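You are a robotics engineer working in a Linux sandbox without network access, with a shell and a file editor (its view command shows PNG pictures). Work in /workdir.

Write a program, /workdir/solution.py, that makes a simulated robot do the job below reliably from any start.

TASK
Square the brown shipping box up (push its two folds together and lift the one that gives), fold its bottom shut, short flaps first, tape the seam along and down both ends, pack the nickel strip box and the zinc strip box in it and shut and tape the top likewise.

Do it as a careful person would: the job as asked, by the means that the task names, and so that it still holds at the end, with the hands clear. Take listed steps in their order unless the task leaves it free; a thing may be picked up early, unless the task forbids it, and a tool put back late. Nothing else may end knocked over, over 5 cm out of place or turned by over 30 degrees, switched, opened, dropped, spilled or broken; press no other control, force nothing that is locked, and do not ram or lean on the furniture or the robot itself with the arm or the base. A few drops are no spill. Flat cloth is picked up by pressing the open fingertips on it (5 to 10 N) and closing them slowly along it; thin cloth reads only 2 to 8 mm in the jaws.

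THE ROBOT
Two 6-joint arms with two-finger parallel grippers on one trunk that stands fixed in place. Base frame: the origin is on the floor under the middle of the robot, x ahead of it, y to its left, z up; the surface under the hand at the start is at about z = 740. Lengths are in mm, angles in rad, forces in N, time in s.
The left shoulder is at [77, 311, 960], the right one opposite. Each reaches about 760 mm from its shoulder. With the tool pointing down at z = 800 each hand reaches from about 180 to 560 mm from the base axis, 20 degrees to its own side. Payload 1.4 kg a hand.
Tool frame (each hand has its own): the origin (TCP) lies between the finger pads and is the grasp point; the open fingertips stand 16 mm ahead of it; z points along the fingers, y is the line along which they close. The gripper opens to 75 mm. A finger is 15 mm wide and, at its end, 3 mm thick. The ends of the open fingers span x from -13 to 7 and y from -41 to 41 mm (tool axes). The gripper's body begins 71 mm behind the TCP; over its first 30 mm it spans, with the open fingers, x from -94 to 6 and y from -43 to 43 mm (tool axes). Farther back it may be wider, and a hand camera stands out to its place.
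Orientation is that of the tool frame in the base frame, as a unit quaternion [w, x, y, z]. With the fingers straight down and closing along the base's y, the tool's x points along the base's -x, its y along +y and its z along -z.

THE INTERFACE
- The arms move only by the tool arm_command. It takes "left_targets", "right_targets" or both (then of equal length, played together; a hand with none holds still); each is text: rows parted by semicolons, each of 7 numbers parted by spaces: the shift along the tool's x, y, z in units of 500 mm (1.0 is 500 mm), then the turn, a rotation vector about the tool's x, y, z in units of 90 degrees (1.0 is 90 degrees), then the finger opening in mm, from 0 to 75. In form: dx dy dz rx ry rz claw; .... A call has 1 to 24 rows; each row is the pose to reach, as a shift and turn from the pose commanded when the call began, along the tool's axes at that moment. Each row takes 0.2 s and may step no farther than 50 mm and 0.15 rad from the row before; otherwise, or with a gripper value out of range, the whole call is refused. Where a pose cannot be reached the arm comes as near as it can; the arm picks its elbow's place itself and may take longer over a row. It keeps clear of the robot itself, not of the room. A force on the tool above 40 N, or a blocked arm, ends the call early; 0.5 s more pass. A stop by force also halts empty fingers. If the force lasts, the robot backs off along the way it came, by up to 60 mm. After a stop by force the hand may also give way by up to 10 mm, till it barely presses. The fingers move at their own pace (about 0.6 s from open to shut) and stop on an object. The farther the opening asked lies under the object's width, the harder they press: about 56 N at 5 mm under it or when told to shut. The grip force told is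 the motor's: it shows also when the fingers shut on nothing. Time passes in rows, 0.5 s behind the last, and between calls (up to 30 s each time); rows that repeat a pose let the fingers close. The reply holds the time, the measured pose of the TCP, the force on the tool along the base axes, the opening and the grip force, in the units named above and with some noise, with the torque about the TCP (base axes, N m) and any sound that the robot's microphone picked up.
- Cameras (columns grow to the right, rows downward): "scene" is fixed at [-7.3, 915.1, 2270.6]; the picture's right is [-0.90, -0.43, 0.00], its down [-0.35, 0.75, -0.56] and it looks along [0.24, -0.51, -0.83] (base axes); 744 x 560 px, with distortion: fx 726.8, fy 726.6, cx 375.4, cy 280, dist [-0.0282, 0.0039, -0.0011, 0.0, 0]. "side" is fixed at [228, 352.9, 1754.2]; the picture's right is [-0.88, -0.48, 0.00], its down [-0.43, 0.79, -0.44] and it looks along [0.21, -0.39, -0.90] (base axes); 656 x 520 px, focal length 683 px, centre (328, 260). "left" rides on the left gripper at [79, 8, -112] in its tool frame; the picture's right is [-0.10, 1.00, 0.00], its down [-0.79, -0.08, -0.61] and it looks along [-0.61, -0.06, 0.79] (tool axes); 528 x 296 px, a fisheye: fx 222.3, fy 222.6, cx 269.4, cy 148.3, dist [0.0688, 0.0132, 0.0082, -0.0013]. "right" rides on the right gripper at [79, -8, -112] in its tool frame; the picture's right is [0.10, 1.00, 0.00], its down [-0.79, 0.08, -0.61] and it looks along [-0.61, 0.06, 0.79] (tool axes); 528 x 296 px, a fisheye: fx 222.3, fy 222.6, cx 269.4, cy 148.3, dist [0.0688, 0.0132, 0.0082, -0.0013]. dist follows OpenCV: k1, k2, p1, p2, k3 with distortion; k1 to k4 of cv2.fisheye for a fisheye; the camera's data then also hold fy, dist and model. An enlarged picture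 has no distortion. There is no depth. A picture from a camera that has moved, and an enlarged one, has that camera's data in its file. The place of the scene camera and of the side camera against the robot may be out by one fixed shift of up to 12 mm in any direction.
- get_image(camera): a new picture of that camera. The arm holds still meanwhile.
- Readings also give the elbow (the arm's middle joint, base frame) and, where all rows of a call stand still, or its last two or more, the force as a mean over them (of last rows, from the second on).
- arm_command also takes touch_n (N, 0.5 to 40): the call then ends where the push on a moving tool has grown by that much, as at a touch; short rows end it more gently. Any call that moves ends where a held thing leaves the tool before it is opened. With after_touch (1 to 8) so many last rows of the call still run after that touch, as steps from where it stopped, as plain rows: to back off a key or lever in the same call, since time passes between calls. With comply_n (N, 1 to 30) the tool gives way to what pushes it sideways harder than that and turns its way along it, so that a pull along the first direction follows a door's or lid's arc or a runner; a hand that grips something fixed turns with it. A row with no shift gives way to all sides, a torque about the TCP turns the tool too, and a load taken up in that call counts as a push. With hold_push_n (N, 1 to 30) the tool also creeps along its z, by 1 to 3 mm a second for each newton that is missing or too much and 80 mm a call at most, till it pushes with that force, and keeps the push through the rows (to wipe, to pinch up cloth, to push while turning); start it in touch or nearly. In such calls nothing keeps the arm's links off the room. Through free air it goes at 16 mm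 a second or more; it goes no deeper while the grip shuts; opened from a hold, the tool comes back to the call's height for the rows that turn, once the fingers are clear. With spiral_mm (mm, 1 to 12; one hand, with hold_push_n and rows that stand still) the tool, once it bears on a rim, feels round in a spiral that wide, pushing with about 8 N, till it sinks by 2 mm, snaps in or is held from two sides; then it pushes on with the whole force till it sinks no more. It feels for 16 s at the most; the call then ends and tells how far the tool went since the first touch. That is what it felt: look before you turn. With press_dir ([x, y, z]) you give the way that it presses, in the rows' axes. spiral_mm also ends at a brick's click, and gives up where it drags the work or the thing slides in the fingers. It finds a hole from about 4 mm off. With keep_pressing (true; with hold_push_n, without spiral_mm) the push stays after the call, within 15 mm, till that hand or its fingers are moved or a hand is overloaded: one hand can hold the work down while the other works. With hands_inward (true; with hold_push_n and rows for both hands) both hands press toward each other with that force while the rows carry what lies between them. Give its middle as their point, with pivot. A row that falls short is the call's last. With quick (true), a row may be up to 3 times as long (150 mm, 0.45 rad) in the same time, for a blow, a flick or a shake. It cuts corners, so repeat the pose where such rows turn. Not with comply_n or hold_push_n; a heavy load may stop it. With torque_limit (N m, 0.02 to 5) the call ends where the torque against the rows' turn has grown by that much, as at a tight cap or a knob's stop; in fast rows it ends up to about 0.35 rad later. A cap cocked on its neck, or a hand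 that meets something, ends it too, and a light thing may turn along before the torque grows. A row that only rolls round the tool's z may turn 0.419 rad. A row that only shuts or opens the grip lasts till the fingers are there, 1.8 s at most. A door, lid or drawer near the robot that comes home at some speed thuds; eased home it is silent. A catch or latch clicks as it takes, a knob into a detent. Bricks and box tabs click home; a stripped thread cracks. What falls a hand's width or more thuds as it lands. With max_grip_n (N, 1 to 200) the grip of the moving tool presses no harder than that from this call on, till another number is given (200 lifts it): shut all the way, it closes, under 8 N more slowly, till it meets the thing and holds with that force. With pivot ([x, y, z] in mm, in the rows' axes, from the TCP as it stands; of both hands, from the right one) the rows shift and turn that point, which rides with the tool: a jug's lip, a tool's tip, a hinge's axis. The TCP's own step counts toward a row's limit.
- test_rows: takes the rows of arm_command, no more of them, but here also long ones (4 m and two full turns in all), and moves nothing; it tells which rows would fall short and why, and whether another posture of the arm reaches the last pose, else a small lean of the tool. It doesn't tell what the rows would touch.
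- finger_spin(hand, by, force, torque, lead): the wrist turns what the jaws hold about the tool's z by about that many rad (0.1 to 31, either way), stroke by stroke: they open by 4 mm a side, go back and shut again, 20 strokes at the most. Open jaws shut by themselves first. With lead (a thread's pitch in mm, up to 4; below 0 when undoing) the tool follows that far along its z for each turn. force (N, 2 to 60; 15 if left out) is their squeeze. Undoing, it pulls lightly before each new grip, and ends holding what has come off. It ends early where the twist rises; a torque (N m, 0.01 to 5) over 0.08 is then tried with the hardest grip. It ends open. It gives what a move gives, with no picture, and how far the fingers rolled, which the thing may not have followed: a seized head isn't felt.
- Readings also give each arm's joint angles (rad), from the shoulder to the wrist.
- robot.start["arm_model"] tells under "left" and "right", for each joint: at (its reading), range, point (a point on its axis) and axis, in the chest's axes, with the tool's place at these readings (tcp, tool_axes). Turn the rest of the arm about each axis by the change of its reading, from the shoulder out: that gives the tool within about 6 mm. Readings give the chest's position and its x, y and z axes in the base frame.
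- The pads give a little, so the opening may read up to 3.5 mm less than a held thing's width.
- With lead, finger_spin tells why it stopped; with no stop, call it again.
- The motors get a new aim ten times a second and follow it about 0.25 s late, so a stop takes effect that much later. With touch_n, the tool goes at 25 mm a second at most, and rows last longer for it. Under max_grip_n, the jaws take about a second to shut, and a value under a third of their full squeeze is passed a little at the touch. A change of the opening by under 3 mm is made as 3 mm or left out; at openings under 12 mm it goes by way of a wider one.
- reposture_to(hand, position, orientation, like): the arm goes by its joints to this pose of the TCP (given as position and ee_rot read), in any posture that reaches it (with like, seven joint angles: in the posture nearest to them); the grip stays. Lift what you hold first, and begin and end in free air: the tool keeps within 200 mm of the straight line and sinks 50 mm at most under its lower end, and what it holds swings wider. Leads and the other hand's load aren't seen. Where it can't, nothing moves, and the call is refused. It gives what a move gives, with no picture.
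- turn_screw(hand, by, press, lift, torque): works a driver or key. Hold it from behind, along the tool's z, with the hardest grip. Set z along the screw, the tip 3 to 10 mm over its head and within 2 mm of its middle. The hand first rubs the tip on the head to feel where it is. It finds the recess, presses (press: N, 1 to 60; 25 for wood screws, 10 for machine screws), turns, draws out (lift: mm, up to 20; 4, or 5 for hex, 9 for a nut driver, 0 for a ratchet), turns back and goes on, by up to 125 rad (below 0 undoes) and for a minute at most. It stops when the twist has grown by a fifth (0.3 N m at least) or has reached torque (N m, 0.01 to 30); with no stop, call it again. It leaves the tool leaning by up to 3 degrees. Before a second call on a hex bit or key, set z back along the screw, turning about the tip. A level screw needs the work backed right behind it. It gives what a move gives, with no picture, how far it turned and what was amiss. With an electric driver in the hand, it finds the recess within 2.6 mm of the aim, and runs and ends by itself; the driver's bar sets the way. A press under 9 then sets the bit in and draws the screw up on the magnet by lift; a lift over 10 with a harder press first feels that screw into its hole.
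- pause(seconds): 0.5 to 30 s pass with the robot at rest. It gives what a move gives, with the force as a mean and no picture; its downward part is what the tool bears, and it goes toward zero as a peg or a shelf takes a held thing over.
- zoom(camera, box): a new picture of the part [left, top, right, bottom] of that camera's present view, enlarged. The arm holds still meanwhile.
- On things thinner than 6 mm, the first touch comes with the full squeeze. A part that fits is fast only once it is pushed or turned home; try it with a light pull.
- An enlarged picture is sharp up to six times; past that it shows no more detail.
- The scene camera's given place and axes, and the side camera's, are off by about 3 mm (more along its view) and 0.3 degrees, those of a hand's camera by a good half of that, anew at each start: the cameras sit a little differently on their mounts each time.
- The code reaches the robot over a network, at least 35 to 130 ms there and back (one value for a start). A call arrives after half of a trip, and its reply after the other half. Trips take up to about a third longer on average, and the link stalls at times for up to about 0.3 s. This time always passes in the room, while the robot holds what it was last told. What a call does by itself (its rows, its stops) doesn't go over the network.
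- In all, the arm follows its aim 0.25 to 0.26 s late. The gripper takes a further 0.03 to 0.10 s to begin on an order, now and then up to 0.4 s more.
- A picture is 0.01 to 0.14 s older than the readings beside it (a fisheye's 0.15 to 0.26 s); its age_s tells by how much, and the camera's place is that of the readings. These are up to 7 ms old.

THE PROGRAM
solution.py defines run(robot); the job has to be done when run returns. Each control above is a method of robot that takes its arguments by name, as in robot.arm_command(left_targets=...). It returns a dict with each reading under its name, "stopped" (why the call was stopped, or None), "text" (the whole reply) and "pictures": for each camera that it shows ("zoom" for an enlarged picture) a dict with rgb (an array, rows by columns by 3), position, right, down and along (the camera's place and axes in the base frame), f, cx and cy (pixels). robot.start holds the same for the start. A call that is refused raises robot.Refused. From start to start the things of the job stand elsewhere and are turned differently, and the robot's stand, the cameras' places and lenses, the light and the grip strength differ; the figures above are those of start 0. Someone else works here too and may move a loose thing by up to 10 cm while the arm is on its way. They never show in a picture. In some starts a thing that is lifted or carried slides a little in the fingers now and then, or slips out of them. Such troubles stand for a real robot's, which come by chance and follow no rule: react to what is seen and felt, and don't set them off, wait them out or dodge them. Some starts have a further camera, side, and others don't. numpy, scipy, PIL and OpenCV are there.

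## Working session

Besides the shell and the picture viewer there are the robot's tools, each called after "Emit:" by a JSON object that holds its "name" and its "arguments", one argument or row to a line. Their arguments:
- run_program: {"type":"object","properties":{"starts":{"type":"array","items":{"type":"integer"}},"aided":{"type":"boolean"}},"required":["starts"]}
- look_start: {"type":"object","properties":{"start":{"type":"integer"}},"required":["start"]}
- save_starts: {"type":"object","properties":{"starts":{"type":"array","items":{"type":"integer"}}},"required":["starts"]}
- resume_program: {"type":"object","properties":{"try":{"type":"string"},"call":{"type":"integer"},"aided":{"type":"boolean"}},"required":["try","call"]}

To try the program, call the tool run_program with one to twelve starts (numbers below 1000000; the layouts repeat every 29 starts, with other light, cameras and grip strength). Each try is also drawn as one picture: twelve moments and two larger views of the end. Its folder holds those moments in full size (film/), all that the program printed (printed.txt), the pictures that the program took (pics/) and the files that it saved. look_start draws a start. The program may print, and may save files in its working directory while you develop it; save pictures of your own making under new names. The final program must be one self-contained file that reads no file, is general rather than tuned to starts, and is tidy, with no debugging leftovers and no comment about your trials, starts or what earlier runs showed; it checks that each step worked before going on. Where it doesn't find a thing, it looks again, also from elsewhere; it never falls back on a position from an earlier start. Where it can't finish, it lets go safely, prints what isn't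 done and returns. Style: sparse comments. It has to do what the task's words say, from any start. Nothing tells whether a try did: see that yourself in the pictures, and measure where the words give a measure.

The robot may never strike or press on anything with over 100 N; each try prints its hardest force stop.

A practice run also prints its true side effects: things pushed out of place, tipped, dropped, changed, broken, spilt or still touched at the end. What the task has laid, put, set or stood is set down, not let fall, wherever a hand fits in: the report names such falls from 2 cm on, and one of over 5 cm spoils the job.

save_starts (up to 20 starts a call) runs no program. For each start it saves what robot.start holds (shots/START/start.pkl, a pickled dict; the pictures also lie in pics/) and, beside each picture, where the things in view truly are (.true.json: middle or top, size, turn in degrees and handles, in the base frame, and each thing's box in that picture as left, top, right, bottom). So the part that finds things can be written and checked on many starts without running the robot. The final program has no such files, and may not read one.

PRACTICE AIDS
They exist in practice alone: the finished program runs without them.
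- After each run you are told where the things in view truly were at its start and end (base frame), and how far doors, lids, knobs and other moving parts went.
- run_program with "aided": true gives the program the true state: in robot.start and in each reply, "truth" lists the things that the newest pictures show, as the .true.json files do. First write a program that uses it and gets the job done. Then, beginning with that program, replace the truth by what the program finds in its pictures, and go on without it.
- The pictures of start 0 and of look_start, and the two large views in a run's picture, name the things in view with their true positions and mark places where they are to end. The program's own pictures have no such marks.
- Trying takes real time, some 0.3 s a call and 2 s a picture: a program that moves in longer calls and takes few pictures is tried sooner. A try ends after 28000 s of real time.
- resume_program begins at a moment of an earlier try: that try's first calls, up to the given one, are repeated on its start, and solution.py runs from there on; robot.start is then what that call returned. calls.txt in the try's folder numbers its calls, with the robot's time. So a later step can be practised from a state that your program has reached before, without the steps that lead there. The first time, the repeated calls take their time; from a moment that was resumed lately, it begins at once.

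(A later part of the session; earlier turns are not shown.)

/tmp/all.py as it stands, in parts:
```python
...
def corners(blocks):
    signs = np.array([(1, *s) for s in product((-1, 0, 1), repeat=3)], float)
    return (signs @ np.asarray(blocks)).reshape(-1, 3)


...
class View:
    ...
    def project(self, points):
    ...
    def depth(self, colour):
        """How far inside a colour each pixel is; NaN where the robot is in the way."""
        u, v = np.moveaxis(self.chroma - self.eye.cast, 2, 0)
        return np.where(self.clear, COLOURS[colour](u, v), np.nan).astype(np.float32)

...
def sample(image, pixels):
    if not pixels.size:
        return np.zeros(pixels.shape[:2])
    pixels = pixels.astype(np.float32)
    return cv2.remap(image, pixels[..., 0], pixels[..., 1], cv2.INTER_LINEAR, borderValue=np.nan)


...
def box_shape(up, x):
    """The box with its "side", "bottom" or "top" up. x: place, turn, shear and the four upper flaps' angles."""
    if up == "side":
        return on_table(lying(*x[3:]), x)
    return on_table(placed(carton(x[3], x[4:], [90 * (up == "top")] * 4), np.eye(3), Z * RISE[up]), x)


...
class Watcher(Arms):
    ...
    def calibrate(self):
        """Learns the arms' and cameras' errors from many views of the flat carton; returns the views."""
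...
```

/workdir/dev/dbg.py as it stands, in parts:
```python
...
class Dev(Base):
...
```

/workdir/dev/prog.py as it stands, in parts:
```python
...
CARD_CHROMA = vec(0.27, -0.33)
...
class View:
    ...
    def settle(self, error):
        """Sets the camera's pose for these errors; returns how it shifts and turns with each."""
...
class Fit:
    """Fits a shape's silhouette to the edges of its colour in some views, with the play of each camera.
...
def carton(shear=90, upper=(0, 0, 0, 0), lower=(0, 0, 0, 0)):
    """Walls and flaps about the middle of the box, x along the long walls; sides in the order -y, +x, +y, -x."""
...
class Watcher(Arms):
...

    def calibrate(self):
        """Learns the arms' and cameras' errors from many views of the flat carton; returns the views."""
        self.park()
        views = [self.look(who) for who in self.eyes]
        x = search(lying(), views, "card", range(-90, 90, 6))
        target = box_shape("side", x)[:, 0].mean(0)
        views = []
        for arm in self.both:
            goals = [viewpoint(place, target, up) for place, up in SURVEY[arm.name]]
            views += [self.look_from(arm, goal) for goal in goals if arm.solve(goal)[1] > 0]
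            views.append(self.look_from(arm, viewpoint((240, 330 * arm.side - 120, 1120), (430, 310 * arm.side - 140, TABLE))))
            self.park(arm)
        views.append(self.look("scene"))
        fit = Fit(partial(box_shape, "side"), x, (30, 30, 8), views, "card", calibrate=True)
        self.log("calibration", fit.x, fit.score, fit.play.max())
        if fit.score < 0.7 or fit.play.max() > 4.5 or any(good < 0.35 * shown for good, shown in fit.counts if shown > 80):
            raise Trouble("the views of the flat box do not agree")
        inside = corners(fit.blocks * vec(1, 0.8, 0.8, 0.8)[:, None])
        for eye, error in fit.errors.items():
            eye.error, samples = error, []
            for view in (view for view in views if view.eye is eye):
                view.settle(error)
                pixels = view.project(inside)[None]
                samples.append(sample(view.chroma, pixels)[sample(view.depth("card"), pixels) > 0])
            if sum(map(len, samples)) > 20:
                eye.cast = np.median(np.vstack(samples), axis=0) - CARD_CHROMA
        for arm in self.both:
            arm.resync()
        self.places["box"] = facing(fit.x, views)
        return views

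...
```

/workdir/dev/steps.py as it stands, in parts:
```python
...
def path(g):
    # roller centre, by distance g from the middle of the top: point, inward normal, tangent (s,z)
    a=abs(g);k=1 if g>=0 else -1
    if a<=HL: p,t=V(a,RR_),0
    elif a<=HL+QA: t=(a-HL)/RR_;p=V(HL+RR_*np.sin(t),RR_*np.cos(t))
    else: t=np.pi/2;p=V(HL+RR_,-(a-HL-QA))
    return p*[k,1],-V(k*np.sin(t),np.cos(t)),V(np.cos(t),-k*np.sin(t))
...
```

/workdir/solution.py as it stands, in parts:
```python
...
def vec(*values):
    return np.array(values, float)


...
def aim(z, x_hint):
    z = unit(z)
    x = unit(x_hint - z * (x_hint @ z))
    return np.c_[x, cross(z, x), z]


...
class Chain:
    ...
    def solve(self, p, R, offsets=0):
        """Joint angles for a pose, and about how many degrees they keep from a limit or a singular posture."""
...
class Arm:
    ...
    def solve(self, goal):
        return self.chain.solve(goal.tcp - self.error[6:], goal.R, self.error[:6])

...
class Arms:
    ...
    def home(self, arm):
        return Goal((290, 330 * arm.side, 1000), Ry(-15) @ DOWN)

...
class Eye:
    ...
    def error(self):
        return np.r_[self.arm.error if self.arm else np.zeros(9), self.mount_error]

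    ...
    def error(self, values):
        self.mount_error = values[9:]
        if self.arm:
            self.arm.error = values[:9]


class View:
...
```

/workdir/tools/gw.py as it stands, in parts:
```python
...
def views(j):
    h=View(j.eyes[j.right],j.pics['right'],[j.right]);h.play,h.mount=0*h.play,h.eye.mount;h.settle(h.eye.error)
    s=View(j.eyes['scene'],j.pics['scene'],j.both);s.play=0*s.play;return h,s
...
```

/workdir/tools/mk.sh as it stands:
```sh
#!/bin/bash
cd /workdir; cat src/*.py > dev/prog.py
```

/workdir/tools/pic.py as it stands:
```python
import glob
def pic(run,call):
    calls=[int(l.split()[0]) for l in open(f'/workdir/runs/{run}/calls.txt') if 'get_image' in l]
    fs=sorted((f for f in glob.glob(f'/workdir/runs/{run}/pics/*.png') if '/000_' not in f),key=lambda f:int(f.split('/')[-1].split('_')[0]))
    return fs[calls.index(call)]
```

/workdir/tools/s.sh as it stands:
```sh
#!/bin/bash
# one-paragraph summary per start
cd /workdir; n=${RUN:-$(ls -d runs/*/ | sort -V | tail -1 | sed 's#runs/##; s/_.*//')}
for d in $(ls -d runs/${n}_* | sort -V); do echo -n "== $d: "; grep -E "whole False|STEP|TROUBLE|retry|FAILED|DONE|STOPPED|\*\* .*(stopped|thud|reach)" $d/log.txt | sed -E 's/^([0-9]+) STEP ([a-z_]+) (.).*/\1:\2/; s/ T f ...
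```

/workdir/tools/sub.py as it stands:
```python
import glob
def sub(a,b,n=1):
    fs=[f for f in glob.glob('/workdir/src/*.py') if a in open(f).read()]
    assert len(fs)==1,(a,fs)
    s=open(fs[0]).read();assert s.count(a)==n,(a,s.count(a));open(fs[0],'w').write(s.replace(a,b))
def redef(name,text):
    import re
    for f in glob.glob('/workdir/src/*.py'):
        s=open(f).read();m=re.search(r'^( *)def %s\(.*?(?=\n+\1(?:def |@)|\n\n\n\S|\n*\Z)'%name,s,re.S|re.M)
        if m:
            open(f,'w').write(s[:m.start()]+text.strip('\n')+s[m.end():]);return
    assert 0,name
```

Emit:
{"name": "run_program", "arguments": {
  "starts": [297,308,316,325,333,336]
}}

```text
start 297: the program ran to its end; ended at 1857 s after 1074 calls; force stops 0; side effects: none; picture: runs/122_start297/film.png
truly, at the start (base frame, mm): brown shipping box middle [410.0, -128.0, 742.0], turned -73.0 degrees; nickel strip box middle [425.0, 120.0, 758.0], turned -4.0 degrees; brown shipping box inside top [372.0, -140.0, 813.0], turned -73.0 degrees; zinc strip box middle [568.0, 70.0, 758.0], turned -123.0 degrees; brown shipping box front bottom flap middle [332.0, -153.0, 742.0], turned to 0.0 degrees (shut 90.0, open 0.0); brown shipping box left bottom flap middle [327.0, -123.0, 748.0], turned to 0.0 degrees (shut 90.0, open 0.0); brown shipping box left wall middle [401.0, -100.0, 748.0], turned to 2.0 degrees (shut 90.0, open 0.0); brown shipping box back bottom flap middle [374.0, -286.0, 751.0], turned to 0.0 degrees (shut 90.0, open 0.0); brown shipping box back wall middle [452.0, -262.0, 751.0], turned to 178.0 degrees (shut 90.0, open 0.0); brown shipping box left top flap middle [475.0, -76.0, 748.0], turned to 0.0 degrees (shut 90.0, open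 0.0); brown shipping box front top flap middle [488.0, -104.0, 742.0], turned to 0.0 degrees (shut 90.0, open 0.0); brown shipping box back top flap middle [530.0, -237.0, 751.0], turned to 0.0 degrees (shut 90.0, open 0.0); red tape gun middle [561.0, -448.0, 769.0], turned 2.0 degrees
truly, at the end (base frame, mm): brown shipping box middle [447.0, -223.0, 787.0], turned 180.0 degrees; nickel strip box middle [431.0, -162.0, 764.0], turned 90.0 degrees; brown shipping box inside top [447.0, -151.0, 748.0], turned 180.0 degrees; zinc strip box middle [488.0, -156.0, 765.0], turned 88.0 degrees; brown shipping box right top flap middle [380.0, -151.0, 829.0], turned to 90.0 degrees (shut 90.0, open 0.0); brown shipping box front top flap middle [447.0, -187.0, 833.0], turned to 90.2 degrees (shut 90.0, open 0.0); brown shipping box right wall middle [345.0, -150.0, 787.0], turned to 89.6 degrees (shut 90.0, open 0.0); brown shipping box back top flap middle [446.0, -115.0, 833.0], turned to 90.3 degrees (shut 90.0, open 0.0); brown shipping box left top flap middle [513.0, -151.0, 829.0], turned to 90.0 degrees (shut 90.0, open 0.0); brown shipping box front bottom flap middle [447.0, -187.0, 742.0], turned to 90.0 degrees (shut 90.0, open 0.0); brown shipping box back wall middle [446.0, -79.0, 787.0], turned to 90.4 degrees (shut 90.0, open 0.0); brown shipping box back bottom flap middle [446.0, -115.0, 742.0], turned to 90.0 degrees (shut 90.0, open 0.0); brown shipping box left wall middle [548.0, -151.0, 787.0], turned to 89.6 degrees (shut 90.0, open 0.0); brown shipping box left bottom flap middle [513.0, -151.0, 745.0], turned to 89.7 degrees (shut 90.0, open 0.0); red tape gun middle [564.0, -450.0, 769.0], turned 2.0 degrees
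truly, parts that move: brown shipping box front bottom flap turns from 90 (shut) to 0 (open) degrees: 0 at the start, -1.1 to 90.3 on the way, 90 at the end; brown shipping box left bottom flap turns from 90 (shut) to 0 (open) degrees: 0 at the start, 0 to 142.5 on the way, 89.7 at the end; brown shipping box left wall turns from 90 (shut) to 0 (open) degrees: 2 at the start, 2 to 135 on the way, 89.6 at the end; brown shipping box back bottom flap turns from 90 (shut) to 0 (open) degrees: 0 at the start, -2.9 to 90.4 on the way, 90 at the end; brown shipping box back wall turns from 90 (shut) to 0 (open) degrees: 178 at the start, 45 to 178 on the way, 90.4 at the end; brown shipping box left top flap turns from 90 (shut) to 0 (open) degrees: 0 at the start, -0.9 to 129.3 on the way, 90 at the end; brown shipping box front top flap turns from 90 (shut) to 0 (open) degrees: 0 at the start, -1.8 to 90.4 on the way, 90.2 at the end; brown shipping box back top flap turns from 90 (shut) to 0 (open) degrees: 0 at the start, -2.7 to 90.3 on the way, 90.3 at the end
Beginning anew: a move was stopped: stopped in row 7 (left hand): the held thing left the tool; the commanded pose is now the measured one.
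Beginning anew: the roller has left the seam.
The box is packed and taped.

start 308: the program ran to its end; ended at 1497 s after 831 calls; force stops 0; side effects: none; picture: runs/122_start308/film.png
truly, at the start (base frame, mm): brown shipping box middle [363.0, -41.0, 742.0], turned -74.0 degrees; nickel strip box middle [290.0, 216.0, 758.0], turned 47.0 degrees; brown shipping box inside top [325.0, -52.0, 813.0], turned -74.0 degrees; zinc strip box middle [484.0, 154.0, 758.0], turned 33.0 degrees; brown shipping box front bottom flap middle [285.0, -63.0, 742.0], turned to 0.0 degrees (shut 90.0, open 0.0); brown shipping box left bottom flap middle [281.0, -33.0, 748.0], turned to 0.0 degrees (shut 90.0, open 0.0); brown shipping box left wall middle [355.0, -12.0, 748.0], turned to 2.0 degrees (shut 90.0, open 0.0); brown shipping box back bottom flap middle [325.0, -198.0, 751.0], turned to 0.0 degrees (shut 90.0, open 0.0); brown shipping box back wall middle [403.0, -175.0, 751.0], turned to 178.0 degrees (shut 90.0, open 0.0); brown shipping box left top flap middle [429.0, 10.0, 748.0], turned to 0.0 degrees (shut 90.0, open 0.0); brown shipping box front top flap middle [442.0, -18.0, 742.0], turned to 0.0 degrees (shut 90.0, open 0.0); brown shipping box back top flap middle [481.0, -152.0, 751.0], turned to 0.0 degrees (shut 90.0, open 0.0); box leaflet middle [674.0, -54.0, 873.0], turned -93.0 degrees; red tape gun middle [402.0, -439.0, 769.0], turned 8.0 degrees
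truly, at the end (base frame, mm): brown shipping box middle [378.0, 22.0, 787.0], turned 17.0 degrees; nickel strip box middle [430.0, -30.0, 765.0], turned 108.0 degrees; brown shipping box inside top [399.0, -46.0, 748.0], turned 17.0 degrees; zinc strip box middle [364.0, -54.0, 765.0], turned -75.0 degrees; red tape gun middle [404.0, -435.0, 769.0], turned 8.0 degrees; brown shipping box left top flap middle [336.0, -66.0, 829.0], turned to 90.0 degrees (shut 90.0, open 0.0); brown shipping box back top flap middle [410.0, -81.0, 833.0], turned to 90.1 degrees (shut 90.0, open 0.0); brown shipping box left wall middle [302.0, -76.0, 787.0], turned to 89.8 degrees (shut 90.0, open 0.0); brown shipping box back wall middle [420.0, -115.0, 787.0], turned to 90.2 degrees (shut 90.0, open 0.0); brown shipping box left bottom flap middle [336.0, -66.0, 745.0], turned to 89.7 degrees (shut 90.0, open 0.0); brown shipping box front top flap middle [388.0, -12.0, 833.0], turned to 90.3 degrees (shut 90.0, open 0.0); brown shipping box back bottom flap middle [410.0, -81.0, 742.0], turned to 90.0 degrees (shut 90.0, open 0.0); brown shipping box front bottom flap middle [388.0, -12.0, 742.0], turned to 90.0 degrees (shut 90.0, open 0.0); brown shipping box right wall middle [496.0, -16.0, 787.0], turned to 89.8 degrees (shut 90.0, open 0.0)
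truly, parts that move: brown shipping box front bottom flap turns from 90 (shut) to 0 (open) degrees: 0 at the start, -0.6 to 90.3 on the way, 90 at the end; brown shipping box left bottom flap turns from 90 (shut) to 0 (open) degrees: 0 at the start, 0 to 142 on the way, 89.7 at the end; brown shipping box left wall turns from 90 (shut) to 0 (open) degrees: 2 at the start, 2 to 135 on the way, 89.8 at the end; brown shipping box back bottom flap turns from 90 (shut) to 0 (open) degrees: 0 at the start, -2.1 to 90.3 on the way, 90 at the end; brown shipping box back wall turns from 90 (shut) to 0 (open) degrees: 178 at the start, 45 to 178 on the way, 90.2 at the end; brown shipping box left top flap turns from 90 (shut) to 0 (open) degrees: 0 at the start, 0 to 129.4 on the way, 90 at the end; brown shipping box front top flap turns from 90 (shut) to 0 (open) degrees: 0 at the start, -0.9 to 90.3 on the way, 90.3 at the end; brown shipping box back top flap turns from 90 (shut) to 0 (open) degrees: 0 at the start, -2.5 to 90.3 on the way, 90.1 at the end
Beginning anew: a move was stopped: stopped in row 6 (left hand): the held thing left the tool; the commanded pose is now the measured one.
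The box is packed and taped.

start 316: the program ran to its end; ended at 1717 s after 916 calls; force stops 0; side effects: none; picture: runs/122_start316/film.png
truly, at the start (base frame, mm): brown shipping box middle [350.0, -105.0, 742.0], turned -90.0 degrees; nickel strip box middle [361.0, 136.0, 758.0], turned 115.0 degrees; brown shipping box inside top [310.0, -105.0, 813.0], turned -90.0 degrees; zinc strip box middle [473.0, 180.0, 758.0], turned 133.0 degrees; brown shipping box left wall middle [350.0, -75.0, 748.0], turned to 2.0 degrees (shut 90.0, open 0.0); brown shipping box left bottom flap middle [273.0, -75.0, 748.0], turned to 0.0 degrees (shut 90.0, open 0.0); brown shipping box front bottom flap middle [269.0, -105.0, 742.0], turned to 0.0 degrees (shut 90.0, open 0.0); brown shipping box left top flap middle [427.0, -75.0, 748.0], turned to 0.0 degrees (shut 90.0, open 0.0); brown shipping box front top flap middle [431.0, -105.0, 742.0], turned to 0.0 degrees (shut 90.0, open 0.0); brown shipping box back wall middle [350.0, -245.0, 751.0], turned to 178.0 degrees (shut 90.0, open 0.0); brown shipping box back bottom flap middle [269.0, -245.0, 751.0], turned to 0.0 degrees (shut 90.0, open 0.0); brown shipping box back top flap middle [431.0, -245.0, 751.0], turned to 0.0 degrees (shut 90.0, open 0.0); box leaflet middle [714.0, -135.0, 873.0], turned -90.0 degrees; red tape gun middle [389.0, -488.0, 769.0], turned 5.0 degrees
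truly, at the end (base frame, mm): brown shipping box middle [417.0, -24.0, 787.0], turned 9.0 degrees; nickel strip box middle [460.0, -82.0, 765.0], turned 98.0 degrees; zinc strip box middle [392.0, -99.0, 765.0], turned 99.0 degrees; brown shipping box left top flap middle [363.0, -105.0, 829.0], turned to 90.0 degrees (shut 90.0, open 0.0); brown shipping box back top flap middle [434.0, -131.0, 833.0], turned to 90.1 degrees (shut 90.0, open 0.0); red tape gun middle [391.0, -486.0, 769.0], turned 5.0 degrees; brown shipping box left wall middle [328.0, -111.0, 787.0], turned to 89.8 degrees (shut 90.0, open 0.0); brown shipping box back wall middle [439.0, -166.0, 787.0], turned to 90.2 degrees (shut 90.0, open 0.0); brown shipping box front top flap middle [423.0, -60.0, 833.0], turned to 90.3 degrees (shut 90.0, open 0.0); brown shipping box left bottom flap middle [363.0, -105.0, 745.0], turned to 89.7 degrees (shut 90.0, open 0.0); brown shipping box back bottom flap middle [434.0, -131.0, 742.0], turned to 90.0 degrees (shut 90.0, open 0.0); brown shipping box right top flap middle [494.0, -85.0, 829.0], turned to 90.0 degrees (shut 90.0, open 0.0); brown shipping box front bottom flap middle [423.0, -60.0, 742.0], turned to 90.0 degrees (shut 90.0, open 0.0)
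truly, parts that move: brown shipping box left wall turns from 90 (shut) to 0 (open) degrees: 2 at the start, 2 to 135 on the way, 89.8 at the end; brown shipping box left bottom flap turns from 90 (shut) to 0 (open) degrees: 0 at the start, 0 to 141.4 on the way, 89.7 at the end; brown shipping box front bottom flap turns from 90 (shut) to 0 (open) degrees: 0 at the start, -0.8 to 90.3 on the way, 90 at the end; brown shipping box left top flap turns from 90 (shut) to 0 (open) degrees: 0 at the start, 0 to 129.3 on the way, 90 at the end; brown shipping box front top flap turns from 90 (shut) to 0 (open) degrees: 0 at the start, -0.7 to 90.3 on the way, 90.3 at the end; brown shipping box back wall turns from 90 (shut) to 0 (open) degrees: 178 at the start, 45 to 178 on the way, 90.2 at the end; brown shipping box back bottom flap turns from 90 (shut) to 0 (open) degrees: 0 at the start, -1.8 to 90.4 on the way, 90 at the end; brown shipping box back top flap turns from 90 (shut) to 0 (open) degrees: 0 at the start, -2.9 to 90.3 on the way, 90.1 at the end
Beginning anew: the box has slid aside.
Beginning anew: the gun has turned in the jaws.
The box is packed and taped.

start 325: the program ran to its end; ended at 1460 s after 804 calls; force stops 0; side effects: none; picture: runs/122_start325/film.png
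truly, at the start (base frame, mm): brown shipping box middle [519.0, -44.0, 742.0], turned -117.0 degrees; nickel strip box middle [376.0, 110.0, 758.0], turned -90.0 degrees; brown shipping box inside top [484.0, -26.0, 813.0], turned -117.0 degrees; zinc strip box middle [595.0, 261.0, 758.0], turned 125.0 degrees; brown shipping box back bottom flap middle [384.0, -132.0, 751.0], turned to 0.0 degrees (shut 90.0, open 0.0); brown shipping box right bottom flap middle [374.0, -161.0, 744.0], turned to -0.0 degrees (shut 90.0, open 0.0); brown shipping box back wall middle [457.0, -169.0, 751.0], turned to 178.0 degrees (shut 90.0, open 0.0); brown shipping box right wall middle [443.0, -196.0, 744.0], turned to 2.0 degrees (shut 90.0, open 0.0); brown shipping box front bottom flap middle [447.0, -7.0, 742.0], turned to 0.0 degrees (shut 90.0, open 0.0); brown shipping box left bottom flap middle [464.0, 18.0, 748.0], turned to 0.0 degrees (shut 90.0, open 0.0); brown shipping box back top flap middle [529.0, -205.0, 751.0], turned to 0.0 degrees (shut 90.0, open 0.0); brown shipping box right top flap middle [512.0, -230.0, 744.0], turned to -0.0 degrees (shut 90.0, open 0.0); brown shipping box left wall middle [533.0, -17.0, 748.0], turned to 2.0 degrees (shut 90.0, open 0.0); brown shipping box front top flap middle [592.0, -80.0, 742.0], turned to 0.0 degrees (shut 90.0, open 0.0); brown shipping box left top flap middle [602.0, -52.0, 748.0], turned to 0.0 degrees (shut 90.0, open 0.0); red tape gun middle [484.0, -377.0, 769.0], turned -5.0 degrees
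truly, at the end (base frame, mm): brown shipping box middle [452.0, -98.0, 787.0], turned 0.0 degrees; nickel strip box middle [489.0, -163.0, 765.0], turned -93.0 degrees; brown shipping box inside top [452.0, -170.0, 748.0], turned 0.0 degrees; zinc strip box middle [432.0, -163.0, 764.0], turned 90.0 degrees; brown shipping box left top flap middle [386.0, -170.0, 829.0], turned to 90.0 degrees (shut 90.0, open 0.0); brown shipping box back top flap middle [452.0, -206.0, 833.0], turned to 90.1 degrees (shut 90.0, open 0.0); brown shipping box left wall middle [350.0, -170.0, 787.0], turned to 89.9 degrees (shut 90.0, open 0.0); brown shipping box back wall middle [452.0, -242.0, 787.0], turned to 90.1 degrees (shut 90.0, open 0.0); brown shipping box front top flap middle [452.0, -134.0, 833.0], turned to 90.3 degrees (shut 90.0, open 0.0); brown shipping box left bottom flap middle [386.0, -170.0, 745.0], turned to 89.7 degrees (shut 90.0, open 0.0); brown shipping box right top flap middle [518.0, -170.0, 829.0], turned to 90.0 degrees (shut 90.0, open 0.0); brown shipping box back bottom flap middle [452.0, -206.0, 742.0], turned to 90.0 degrees (shut 90.0, open 0.0); red tape gun middle [499.0, -378.0, 769.0], turned -6.0 degrees; brown shipping box front bottom flap middle [452.0, -134.0, 742.0], turned to 90.0 degrees (shut 90.0, open 0.0); brown shipping box right wall middle [554.0, -171.0, 787.0], turned to 89.9 degrees (shut 90.0, open 0.0)
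truly, parts that move: brown shipping box back bottom flap turns from 90 (shut) to 0 (open) degrees: 0 at the start, -2.8 to 90.3 on the way, 90 at the end; brown shipping box right bottom flap turns from 90 (shut) to 0 (open) degrees: -0 at the start, -0 to 143.2 on the way, 89.7 at the end; brown shipping box back wall turns from 90 (shut) to 0 (open) degrees: 178 at the start, 45 to 178 on the way, 90.1 at the end; brown shipping box right wall turns from 90 (shut) to 0 (open) degrees: 2 at the start, 2 to 135 on the way, 89.9 at the end; brown shipping box front bottom flap turns from 90 (shut) to 0 (open) degrees: 0 at the start, -0.9 to 90.3 on the way, 90 at the end; brown shipping box left bottom flap turns from 90 (shut) to 0 (open) degrees: 0 at the start, 0 to 143 on the way, 89.7 at the end; brown shipping box back top flap turns from 90 (shut) to 0 (open) degrees: 0 at the start, -2.4 to 90.3 on the way, 90.1 at the end; brown shipping box right top flap turns from 90 (shut) to 0 (open) degrees: -0 at the start, -0 to 129.3 on the way, 90 at the end
Beginning anew: the box has been moved.
The box is packed and taped.

start 333: the program ran to its end; ended at 1437 s after 773 calls; force stops 0; side effects: none; picture: runs/122_start333/film.png
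truly, at the start (base frame, mm): brown shipping box middle [404.0, -153.0, 742.0], turned -81.0 degrees; nickel strip box middle [315.0, 91.0, 758.0], turned -105.0 degrees; brown shipping box inside top [365.0, -158.0, 813.0], turned -81.0 degrees; zinc strip box middle [475.0, 106.0, 758.0], turned 25.0 degrees; brown shipping box front bottom flap middle [324.0, -165.0, 742.0], turned to 0.0 degrees (shut 90.0, open 0.0); brown shipping box left bottom flap middle [323.0, -134.0, 748.0], turned to 0.0 degrees (shut 90.0, open 0.0); brown shipping box back bottom flap middle [345.0, -303.0, 751.0], turned to 0.0 degrees (shut 90.0, open 0.0); brown shipping box left wall middle [399.0, -123.0, 748.0], turned to 2.0 degrees (shut 90.0, open 0.0); brown shipping box back wall middle [425.0, -291.0, 751.0], turned to 178.0 degrees (shut 90.0, open 0.0); brown shipping box right bottom flap middle [353.0, -332.0, 744.0], turned to -0.0 degrees (shut 90.0, open 0.0); brown shipping box right wall middle [430.0, -321.0, 744.0], turned to 2.0 degrees (shut 90.0, open 0.0); brown shipping box front top flap middle [484.0, -140.0, 742.0], turned to 0.0 degrees (shut 90.0, open 0.0); brown shipping box left top flap middle [476.0, -111.0, 748.0], turned to 0.0 degrees (shut 90.0, open 0.0); brown shipping box back top flap middle [505.0, -279.0, 751.0], turned to 0.0 degrees (shut 90.0, open 0.0); brown shipping box right top flap middle [506.0, -309.0, 744.0], turned to -0.0 degrees (shut 90.0, open 0.0); red tape gun middle [492.0, -480.0, 769.0], turned -4.0 degrees
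truly, at the end (base frame, mm): brown shipping box middle [431.0, -49.0, 787.0], turned 3.0 degrees; nickel strip box middle [468.0, -108.0, 765.0], turned -86.0 degrees; brown shipping box inside top [435.0, -120.0, 748.0], turned 3.0 degrees; zinc strip box middle [400.0, -118.0, 765.0], turned -88.0 degrees; brown shipping box left top flap middle [369.0, -124.0, 829.0], turned to 90.0 degrees (shut 90.0, open 0.0); brown shipping box back top flap middle [437.0, -156.0, 833.0], turned to 90.0 degrees (shut 90.0, open 0.0); brown shipping box back wall middle [439.0, -192.0, 787.0], turned to 90.2 degrees (shut 90.0, open 0.0); brown shipping box left wall middle [333.0, -126.0, 787.0], turned to 89.8 degrees (shut 90.0, open 0.0); brown shipping box front top flap middle [433.0, -84.0, 833.0], turned to 90.3 degrees (shut 90.0, open 0.0); brown shipping box left bottom flap middle [369.0, -124.0, 745.0], turned to 89.7 degrees (shut 90.0, open 0.0); brown shipping box right top flap middle [501.0, -116.0, 829.0], turned to 90.0 degrees (shut 90.0, open 0.0); brown shipping box back bottom flap middle [437.0, -156.0, 742.0], turned to 90.0 degrees (shut 90.0, open 0.0); red tape gun middle [510.0, -484.0, 769.0], turned -4.0 degrees; brown shipping box front bottom flap middle [433.0, -84.0, 742.0], turned to 90.0 degrees (shut 90.0, open 0.0); brown shipping box right wall middle [537.0, -115.0, 787.0], turned to 89.8 degrees (shut 90.0, open 0.0)
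truly, parts that move: brown shipping box front bottom flap turns from 90 (shut) to 0 (open) degrees: 0 at the start, -0.5 to 90.3 on the way, 90 at the end; brown shipping box left bottom flap turns from 90 (shut) to 0 (open) degrees: 0 at the start, 0 to 140.7 on the way, 89.7 at the end; brown shipping box back bottom flap turns from 90 (shut) to 0 (open) degrees: 0 at the start, -1.9 to 90.4 on the way, 90 at the end; brown shipping box left wall turns from 90 (shut) to 0 (open) degrees: 2 at the start, 2 to 135 on the way, 89.8 at the end; brown shipping box back wall turns from 90 (shut) to 0 (open) degrees: 178 at the start, 45 to 178 on the way, 90.2 at the end; brown shipping box right bottom flap turns from 90 (shut) to 0 (open) degrees: -0 at the start, -0 to 143.6 on the way, 89.7 at the end; brown shipping box right wall turns from 90 (shut) to 0 (open) degrees: 2 at the start, 2 to 135 on the way, 89.8 at the end; brown shipping box front top flap turns from 90 (shut) to 0 (open) degrees: 0 at the start, -1.3 to 90.3 on the way, 90.3 at the end
The box is packed and taped.

start 336: the program ran to its end; ended at 212 s after 124 calls; force stops 0; side effects: none; picture: runs/122_start336/film.png
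truly, at the start (base frame, mm): brown shipping box middle [360.0, -87.0, 742.0], turned -57.0 degrees; nickel strip box middle [386.0, 150.0, 758.0], turned -178.0 degrees; brown shipping box inside top [326.0, -108.0, 813.0], turned -57.0 degrees; zinc strip box middle [522.0, 220.0, 758.0], turned -171.0 degrees; brown shipping box left bottom flap middle [278.0, -103.0, 748.0], turned to 0.0 degrees (shut 90.0, open 0.0); brown shipping box left wall middle [343.0, -61.0, 748.0], turned to 2.0 degrees (shut 90.0, open 0.0); brown shipping box front bottom flap middle [291.0, -131.0, 742.0], turned to 0.0 degrees (shut 90.0, open 0.0); brown shipping box left top flap middle [408.0, -19.0, 748.0], turned to 0.0 degrees (shut 90.0, open 0.0); brown shipping box front top flap middle [428.0, -43.0, 742.0], turned to 0.0 degrees (shut 90.0, open 0.0); brown shipping box back bottom flap middle [367.0, -248.0, 751.0], turned to 0.0 degrees (shut 90.0, open 0.0); brown shipping box back wall middle [435.0, -204.0, 751.0], turned to 178.0 degrees (shut 90.0, open 0.0); brown shipping box back top flap middle [504.0, -160.0, 751.0], turned to 0.0 degrees (shut 90.0, open 0.0); red tape gun middle [505.0, -410.0, 769.0], turned 7.0 degrees; box leaflet middle [715.0, -87.0, 873.0], turned -82.0 degrees
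truly, at the end (base frame, mm): brown shipping box middle [360.0, -87.0, 742.0], turned -57.0 degrees; nickel strip box middle [386.0, 150.0, 758.0], turned -178.0 degrees; brown shipping box inside top [326.0, -108.0, 813.0], turned -57.0 degrees; zinc strip box middle [522.0, 220.0, 758.0], turned -171.0 degrees; brown shipping box back bottom flap middle [367.0, -248.0, 751.0], turned to 0.0 degrees (shut 90.0, open 0.0); brown shipping box back wall middle [435.0, -204.0, 751.0], turned to 178.0 degrees (shut 90.0, open 0.0); brown shipping box front bottom flap middle [291.0, -131.0, 742.0], turned to 0.0 degrees (shut 90.0, open 0.0); brown shipping box left bottom flap middle [278.0, -103.0, 748.0], turned to 0.0 degrees (shut 90.0, open 0.0); red tape gun middle [505.0, -410.0, 769.0], turned 7.0 degrees; brown shipping box back top flap middle [504.0, -160.0, 751.0], turned to 0.0 degrees (shut 90.0, open 0.0); brown shipping box left wall middle [343.0, -61.0, 748.0], turned to 2.0 degrees (shut 90.0, open 0.0); brown shipping box front top flap middle [428.0, -43.0, 742.0], turned to 0.0 degrees (shut 90.0, open 0.0); brown shipping box left top flap middle [408.0, -19.0, 748.0], turned to 0.0 degrees (shut 90.0, open 0.0)
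truly, parts that move: brown shipping box left bottom flap turns from 90 (shut) to 0 (open) degrees: 0 at the start, 0 to 0 on the way, 0 at the end; brown shipping box left wall turns from 90 (shut) to 0 (open) degrees: 2 at the start, 2 to 2 on the way, 2 at the end; brown shipping box front bottom flap turns from 90 (shut) to 0 (open) degrees: 0 at the start, 0 to 0 on the way, 0 at the end; brown shipping box left top flap turns from 90 (shut) to 0 (open) degrees: 0 at the start, 0 to 0 on the way, 0 at the end; brown shipping box front top flap turns from 90 (shut) to 0 (open) degrees: 0 at the start, 0 to 0 on the way, 0 at the end; brown shipping box back bottom flap turns from 90 (shut) to 0 (open) degrees: 0 at the start, 0 to 0 on the way, 0 at the end; brown shipping box back wall turns from 90 (shut) to 0 (open) degrees: 178 at the start, 178 to 178 on the way, 178 at the end; brown shipping box back top flap turns from 90 (shut) to 0 (open) degrees: 0 at the start, 0 to 0 on the way, 0 at the end
Not done: squaring the box up, shutting and taping the bottom, packing the strip boxes, shutting and taping the top (the views of the flat box do not agree).
```

```bash
cd /workdir; cat runs/122_start336/log.txt | cut -c1-200; python3 - <<'EOF'
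import sys,cv2,numpy as np
sys.path.insert(0,'/workdir/tools')
from pic import pic
run='122_start336'
calls=[int(l.split()[0]) for l in open(f'/workdir/runs/{run}/calls.txt') if 'get_image' in l]
print(calls)
ims=[]
for c in calls[:18]:
    im=cv2.imread(pic(run,c));im=cv2.resize(im,(352,198));cv2.putText(im,str(c),(4,14),0,.5,(0,255,255),2);ims.append(im)
ims+=[ims[0]*0]*(-len(ims)%4)
cv2.imwrite('view/b.png',np.vstack([np.hstack(ims[i:i+4]) for i in range(0,len(ims),4)]))
EOF
cat tools/offview.py
```

```text
42 calibration (360.9,-87.2,32.2) 0.47 1.44
42 retry the views of the flat box do not agree
82 calibration (360.8,-86.8,32.2) 0.46 1.41
82 retry the views of the flat box do not agree
122 calibration (361.0,-87.2,32.1) 0.47 1.41
122 FAILED the views of the flat box do not agree
[5, 6, 7, 10, 12, 14, 17, 19, 21, 23, 26, 28, 30, 33, 35, 37, 40, 42, 45, 46, 47, 50, 52, 54, 57, 59, 61, 63, 66, 68, 70, 73, 75, 77, 80, 82, 85, 86, 87, 90, 92, 94, 97, 99, 101, 103, 106, 108, 110, 113, 115, 117, 120, 122]
import sys;sys.path.insert(0,'/workdir/dev');sys.path.insert(0,'/workdir/tools')
from dbg import *
from pic import pic
from PIL import Image
def job(run,ck):
    j=Dev.__new__(Dev);j.__dict__=pickle.load(open('/workdir/runs/%s/ck_%s.pkl'%(run,ck),'rb'));return j
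def offview(j,run,c,gap=75):
    p=pic(run,c);d=json.load(open(p[:-4]+'.json'));d['rgb']=np.array(Image.open(p).convert('RGB'))
    name=p[:-4].split('_')[-1]
    if name=='scene': return View(j.eyes['scene'],d,[])
    a=getattr(j,name);e=j.eyes[a];Rc=aim(vec(*d['along']),vec(*d['right']));R=Rc@e.mount[1].T;P=vec(*d['position'])-R@e.mount[0]
    a.joints=a.chain.solve(P,R)[0];a.gap=gap
    return View(e,d,[a])
```

View /workdir/view/b.png

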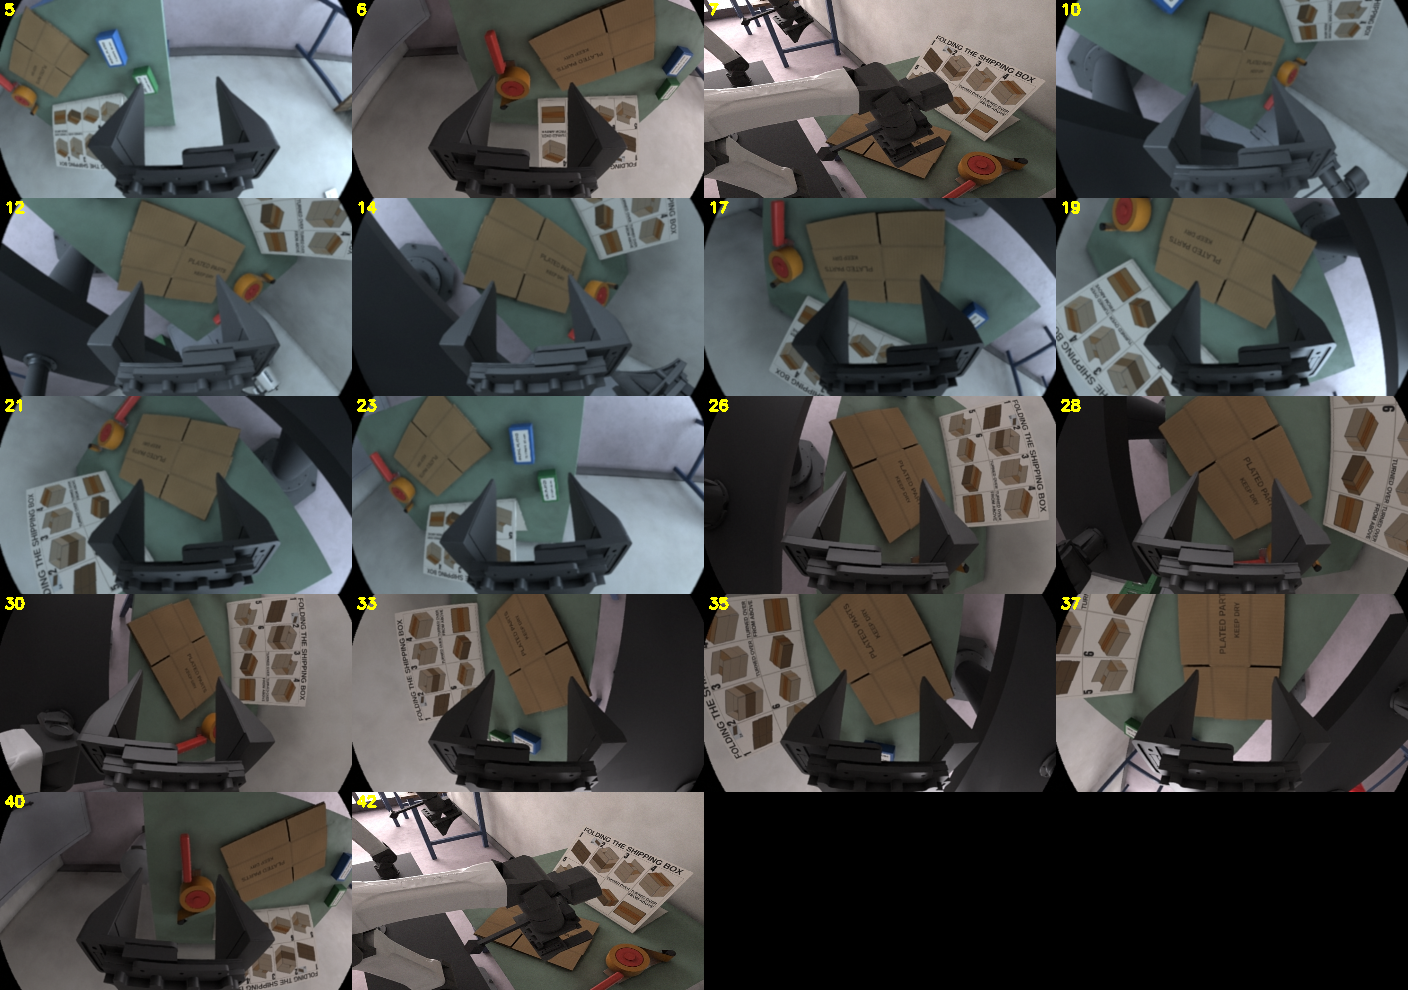

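```bash
cd /workdir && cp old/final_122.py solution.py && tools/mk.sh && ls shots | wc -l && ls shots | tr '\n' ' ' | cut -c1-400; cat > tools/calib.py <<'EOF'
"""replays the survey pictures of a run offline"""
import sys;sys.path.insert(0,'/workdir/dev');sys.path.insert(0,'/workdir/tools')
from dbg import *
from pic import pic
from PIL import Image
class R: pass
def load(run,start=None):
    r=R();r.start=pickle.load(open('/workdir/shots/%s/start.pkl'%(start or run.split('start')[1]),'rb'))
    j=Dev(r)
    for a in j.both:
        d=r.start['pictures'][a.name];View(j.eyes[a],d,[a])
    calls=[int(l.split()[0]) for l in open(f'/workdir/runs/{run}/calls.txt') if 'get_image' in l]
    j.queue=[]
    for c in calls[:60]:
        p=pic(run,c);d=json.load(open(p[:-4]+'.json'));d['rgb']=np.array(Image.open(p).convert('RGB'));j.queue.append((p[:-4].split('_')[-1],d))
    def look(who,hiding=None):
        name,d=j.queue.pop(0);e=j.eyes[who];assert e.name==name,(e.name,name)
        for a in j.both: a.joints=a.solve(j.home(a))[0]-a.error[:6]
        if e.arm:
            a=e.arm;Rc=aim(vec(*d['along']),vec(*d['right']));Rt=Rc@e.mount[1].T;P=vec(*d['position'])-Rt@e.mount[0];a.joints=a.chain.solve(P,Rt)[0]
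        v=View(e,d,j.both);j.all.append(v);return v
    j.all=[];j.look=look;j.travel=lambda *a,**k:None
    return j
EOF
```

```text
40
0 1 10 11 12 13 14 15 16 17 18 19 2 20 21 22 23 24 25 26 27 28 29 3 30 31 32 33 34 35 36 37 38 39 4 5 6 7 8 9 
```

Emit:
{"name": "save_starts", "arguments": {
  "starts": [336]
}}

```text
shots/336: start.pkl, pics/000_scene.true.json, pics/000_right.true.json, pics/000_left.true.json, pics/000_side.true.json
```

```bash
cd /workdir && cat > /tmp/t.py <<'EOF'
import sys;sys.path.insert(0,'/workdir/tools')
from calib import *
j=load('122_start336')
try: j.calibrate()
except Trouble as e: print(e)
x=vec(360,-87,33);B=box_shape('side',x);inside=corners(B*vec(1,.6,.6,.6)[:,None])
for v in j.all:
    px=v.project(inside)[None];c=sample(v.chroma,px)[0];d=sample(v.depth('card'),px)[0];ok=np.isfinite(d)
    t=v.chroma[v.clear&(v.depth('table')>0)]
    print(v.eye.name,ok.sum(),np.median(c[ok],0),'depth',np.percentile(d[ok],(10,50,90)),'table',np.median(t,0))
EOF
DRY=1 python3 /tmp/t.py; python3 - <<'EOF'
import glob,pickle,sys,numpy as np
sys.path.insert(0,'/workdir/dev')
from dbg import *
C=[]
seen=set()
for d in glob.glob('/workdir/runs/1[01]*_start*')+glob.glob('/workdir/runs/120_start*'):
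    s=d.split('start')[1]
    fs=glob.glob(d+'/ck_*.pkl')
    if s in seen or not fs: continue
    try: D=pickle.load(open(fs[0],'rb'))
    except Exception as e: continue
    seen.add(s);C+=[e.cast for e in D['eyes'].values()]
C=np.array(C);print(len(C),'u',np.percentile(C[:,0],(0,2,50,98,100)),'v',np.percentile(C[:,1],(0,2,50,98,100)),'u-v',np.percentile(C[:,0]-C[:,1],(0,2,10,50,90,98,100)),'u+v',np.percentile(C.sum(1),(0,2,50,98,100)))
EOF
```

```text
0 calibration (361.6,-87.2,32.1) 0.48 1.44
the views of the flat box do not agree
left 324 [ 0.09 -0.23] depth [-0.55 -0.03 -0.02] table [-0.26 -0.04]
right 321 [ 0.25 -0.32] depth [0.2  0.22 0.23] table [-0.08 -0.12]
scene 69 [ 0.27 -0.34] depth [0.19 0.26 0.29] table [-0.06 -0.15]
left 321 [ 0.09 -0.23] depth [-0.04 -0.02 -0.01] table [-0.26 -0.03]
left 309 [ 0.09 -0.23] depth [-0.05 -0.03 -0.01] table [-0.25 -0.04]
left 306 [ 0.09 -0.24] depth [-0.03 -0.02 -0.01] table [-0.25 -0.04]
left 276 [ 0.09 -0.24] depth [-0.03 -0.02 -0.  ] table [-0.25 -0.04]
left 303 [ 0.09 -0.23] depth [-0.04 -0.02 -0.01] table [-0.24 -0.05]
left 309 [ 0.09 -0.24] depth [-0.04 -0.02 -0.01] table [-0.25 -0.04]
left 324 [ 0.09 -0.23] depth [-0.35 -0.02 -0.01] table [-0.26 -0.04]
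right 288 [ 0.25 -0.32] depth [0.19 0.22 0.24] table [-0.09 -0.11]
right 270 [ 0.25 -0.32] depth [0.21 0.23 0.24] table [-0.1  -0.12]
right 324 [ 0.25 -0.32] depth [0.19 0.22 0.24] table [-0.1  -0.12]
right 304 [ 0.25 -0.31] depth [-0.13  0.21  0.23] table [-0.1  -0.12]
right 279 [ 0.25 -0.32] depth [0.2  0.22 0.24] table [-0.1  -0.12]
right 241 [ 0.25 -0.32] depth [0.2  0.22 0.23] table [-0.1  -0.11]
right 315 [ 0.25 -0.32] depth [0.21 0.22 0.24] table [-0.09 -0.12]
scene 69 [ 0.27 -0.34] depth [0.05 0.26 0.28] table [-0.06 -0.15]
150 u [-0.1  -0.07 -0.01  0.05  0.06] v [-0.09 -0.08 -0.02  0.05  0.05] u-v [-0.14 -0.12 -0.06  0.    0.08  0.11  0.12] u+v [-0.09 -0.09 -0.02  0.02  0.04]
```

```bash
cd /workdir && cp dev/prog.py /tmp/prog_old.py && cat > /tmp/e.py <<'EOF'
import sys;sys.path.insert(0,'/workdir/tools')
from sub import *
sub('''    def calibrate(self):
''','''    def balance(self, views, x):
        """Learns each camera's colour cast from the flat carton."""
        inside = corners(box_shape("side", x) * vec(1, 0.6, 0.6, 0.6)[:, None])
        for eye in self.eyes.values():
            pixels = {view: view.project(inside)[None] for view in views if view.eye is eye}
            samples = np.vstack([sample(view.chroma, at)[sample(view.depth("card"), at) > -0.25] for view, at in pixels.items()])
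            if len(samples) > 20:
                eye.cast = np.median(samples, axis=0) - CARD_CHROMA

    def calibrate(self):
''')
sub('''        views.append(self.look("scene"))
        fit = Fit(partial(box_shape, "side"), x,''','''        views.append(self.look("scene"))
        self.balance(views, x)
        fit = Fit(partial(box_shape, "side"), x,''')
sub('''        inside = corners(fit.blocks * vec(1, 0.8, 0.8, 0.8)[:, None])
        for eye, error in fit.errors.items():
            eye.error, samples = error, []
            for view in (view for view in views if view.eye is eye):
                view.settle(error)
                pixels = view.project(inside)[None]
                samples.append(sample(view.chroma, pixels)[sample(view.depth("card"), pixels) > 0])
            if sum(map(len, samples)) > 20:
                eye.cast = np.median(np.vstack(samples), axis=0) - CARD_CHROMA
''','''        for eye, error in fit.errors.items():
            eye.error = error
        for view in views:
            view.settle(view.eye.error)
        self.balance(views, fit.x)
''')
EOF
python3 /tmp/e.py && tools/mk.sh && DRY=1 python3 /tmp/t.py | head -4; RUN=122 N=60 W=70 tools/s.sh | cut -c1-700; grep -n "roller has left" -B14 runs/122_start297/log.txt | cut -c1-150
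```

```text
0 calibration (361.6,-88.6,32.3) 0.99 2.09
left 324 [ 0.09 -0.23] depth [-0.29  0.24  0.25] table [-0.26 -0.04]
right 321 [ 0.25 -0.32] depth [0.23 0.24 0.26] table [-0.08 -0.12]
scene 69 [ 0.27 -0.34] depth [0.17 0.25 0.27] table [-0.06 -0.15]
== runs/122_start297: 49:drag|104:open|135:up|153:fs|171:sh|187:seal|384:over|434:pack|465:pack|478 TROUBLE row 7 (left hand): the held thing left the tool; |488:pack|528:pack|537:sh|553:fs|571:sh|587:sh|603:sh|619:seal|821 TROUBLE the roller has left the seam|839:slide_box|859:seal|1074 DONE|
== runs/122_start308: 49:drag|60 retry row 1 (left hand): the held thing left the tool; |97:open|128:up|146:fs|164:sh|180:seal|394:over|442:pack|475:pack|487 TROUBLE row 6 (left hand): the held thing left the tool; |497:pack|529:pack|538:sh|554:fs|572:sh|588:sh|604:seal|799 ** reach right the arm can't take that pose from this posture|831 DONE|
== runs/122_start316: 49:drag|58 retry the zinc is not in the left hand|113:open|144:up|162:fs|180:sh|196:seal|212 TROUBLE the box has slid aside|221:seal|275 TROUBLE the gun has turned in the jaws|293:slide_box|315:seal|507:over|558:pack|589:pack|623:pack|632:sh|649:fs|667:sh|683:sh|699:seal|916 DONE|
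== runs/122_start325: 49:drag|102:open|133:up|151:fs|169:sh|185:seal|378:over|428:pack|445 TROUBLE the box has been moved|461:pack|493:pack|525:pack|534:sh|550:fs|568:sh|584:sh|600:seal|804 DONE|
== runs/122_start333: 49:drag|102:open|133:up|151:fs|169:sh|185:seal|376:over|427:pack|458:pack|491:pack|500:sh|516:fs|534:sh|550:sh|566:seal|773 DONE|
== runs/122_start336: 42 retry the views of the flat box do not agree|82 retry the views of the flat box do not agree|122 FAILED the views of the flat box do not agree|
253-779 8/-1 12/-1 17/-1 24/1 30/0 35/1 P9/0.6 seen 0.7 [0. 0. 3. 1.] sight 1.0
254-788 35/-0 36/-1 40/-1 45/-0 50/0 53/-0 P10/0.7 seen 0.6 [ 0. -1.  4.  0.] sight 1.0
255-797 56/-1 61/-0 65/-0 68/-1 72/-1 76/-2 P11/0.4 seen 0.6 [-0. -1.  4.  0.] sight 0.4
256-798 rolled 49 10 84.7 seen 0.6 [-0. -1.  4.  0.] sight 0.4
257-805   hover 9.1 0.63 0.24 (-116.8,2.0,-8.9)
258-806   hover 6.5 1.09 -0.50 (-117.8,1.2,-11.5)
259-807   hover -1.76 0.96 -0.01 (-126.3,-0.8,-19.8)
260-808   touch 1 (-119.3,-0.8,-20.3) seen 0.5 [ 0. -0.  4.  0.] sight 0.4
261-809   touch 1.50 (-117.8,-2.1,-21.0) seen 0.5 [ 0. -0.  4.  0.] sight 0.4
262-810   touch 2 (-114.9,-2.2,-19.5) seen 0.5 [ 0. -0.  4.  0.] sight 0.4
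263-811   touch 4.5 (-113.8,-2.8,-18.6) seen 0.5 [ 0. -0.  4.  0.] sight 0.4
264-812   touch 7.5 (-113.1,-3.3,-18.0) seen 0.5 [ 0. -0.  4.  0.] sight 0.4
265-812 land 140.7 (-113.1,-3.3,-18.0) -0.01 0.60 seen 0.5 [ 0. -0.  4.  0.] sight 0.4 ipriprip
266-816 ** snap, rip 
267:821 TROUBLE the roller has left the seam
```

Emit:
{"name": "save_starts", "arguments": {
  "starts": [290,291,293,295,297,299,302,305,308,311,316,318,325,333]
}}

```text
shots/290: start.pkl, pics/000_scene.true.json, pics/000_right.true.json, pics/000_left.true.json, pics/000_side.true.json
shots/291: start.pkl, pics/000_scene.true.json, pics/000_right.true.json, pics/000_left.true.json, pics/000_side.true.json
shots/293: start.pkl, pics/000_scene.true.json, pics/000_right.true.json, pics/000_left.true.json, pics/000_side.true.json
shots/295: start.pkl, pics/000_scene.true.json, pics/000_right.true.json, pics/000_left.true.json, pics/000_side.true.json
shots/297: start.pkl, pics/000_scene.true.json, pics/000_right.true.json, pics/000_left.true.json, pics/000_side.true.json
shots/299: start.pkl, pics/000_scene.true.json, pics/000_right.true.json, pics/000_left.true.json, pics/000_side.true.json
shots/302: start.pkl, pics/000_scene.true.json, pics/000_right.true.json, pics/000_left.true.json, pics/000_side.true.json
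shots/305: start.pkl, pics/000_scene.true.json, pics/000_right.true.json, pics/000_left.true.json, pics/000_side.true.json
shots/308: start.pkl, pics/000_scene.true.json, pics/000_right.true.json, pics/000_left.true.json, pics/000_side.true.json
shots/311: start.pkl, pics/000_scene.true.json, pics/000_right.true.json, pics/000_left.true.json, pics/000_side.true.json
shots/316: start.pkl, pics/000_scene.true.json, pics/000_right.true.json, pics/000_left.true.json, pics/000_side.true.json
shots/318: start.pkl, pics/000_scene.true.json, pics/000_right.true.json, pics/000_left.true.json, pics/000_side.true.json
shots/325: start.pkl, pics/000_scene.true.json, pics/000_right.true.json, pics/000_left.true.json, pics/000_side.true.json
shots/333: start.pkl, pics/000_scene.true.json, pics/000_right.true.json, pics/000_left.true.json, pics/000_side.true.json
```

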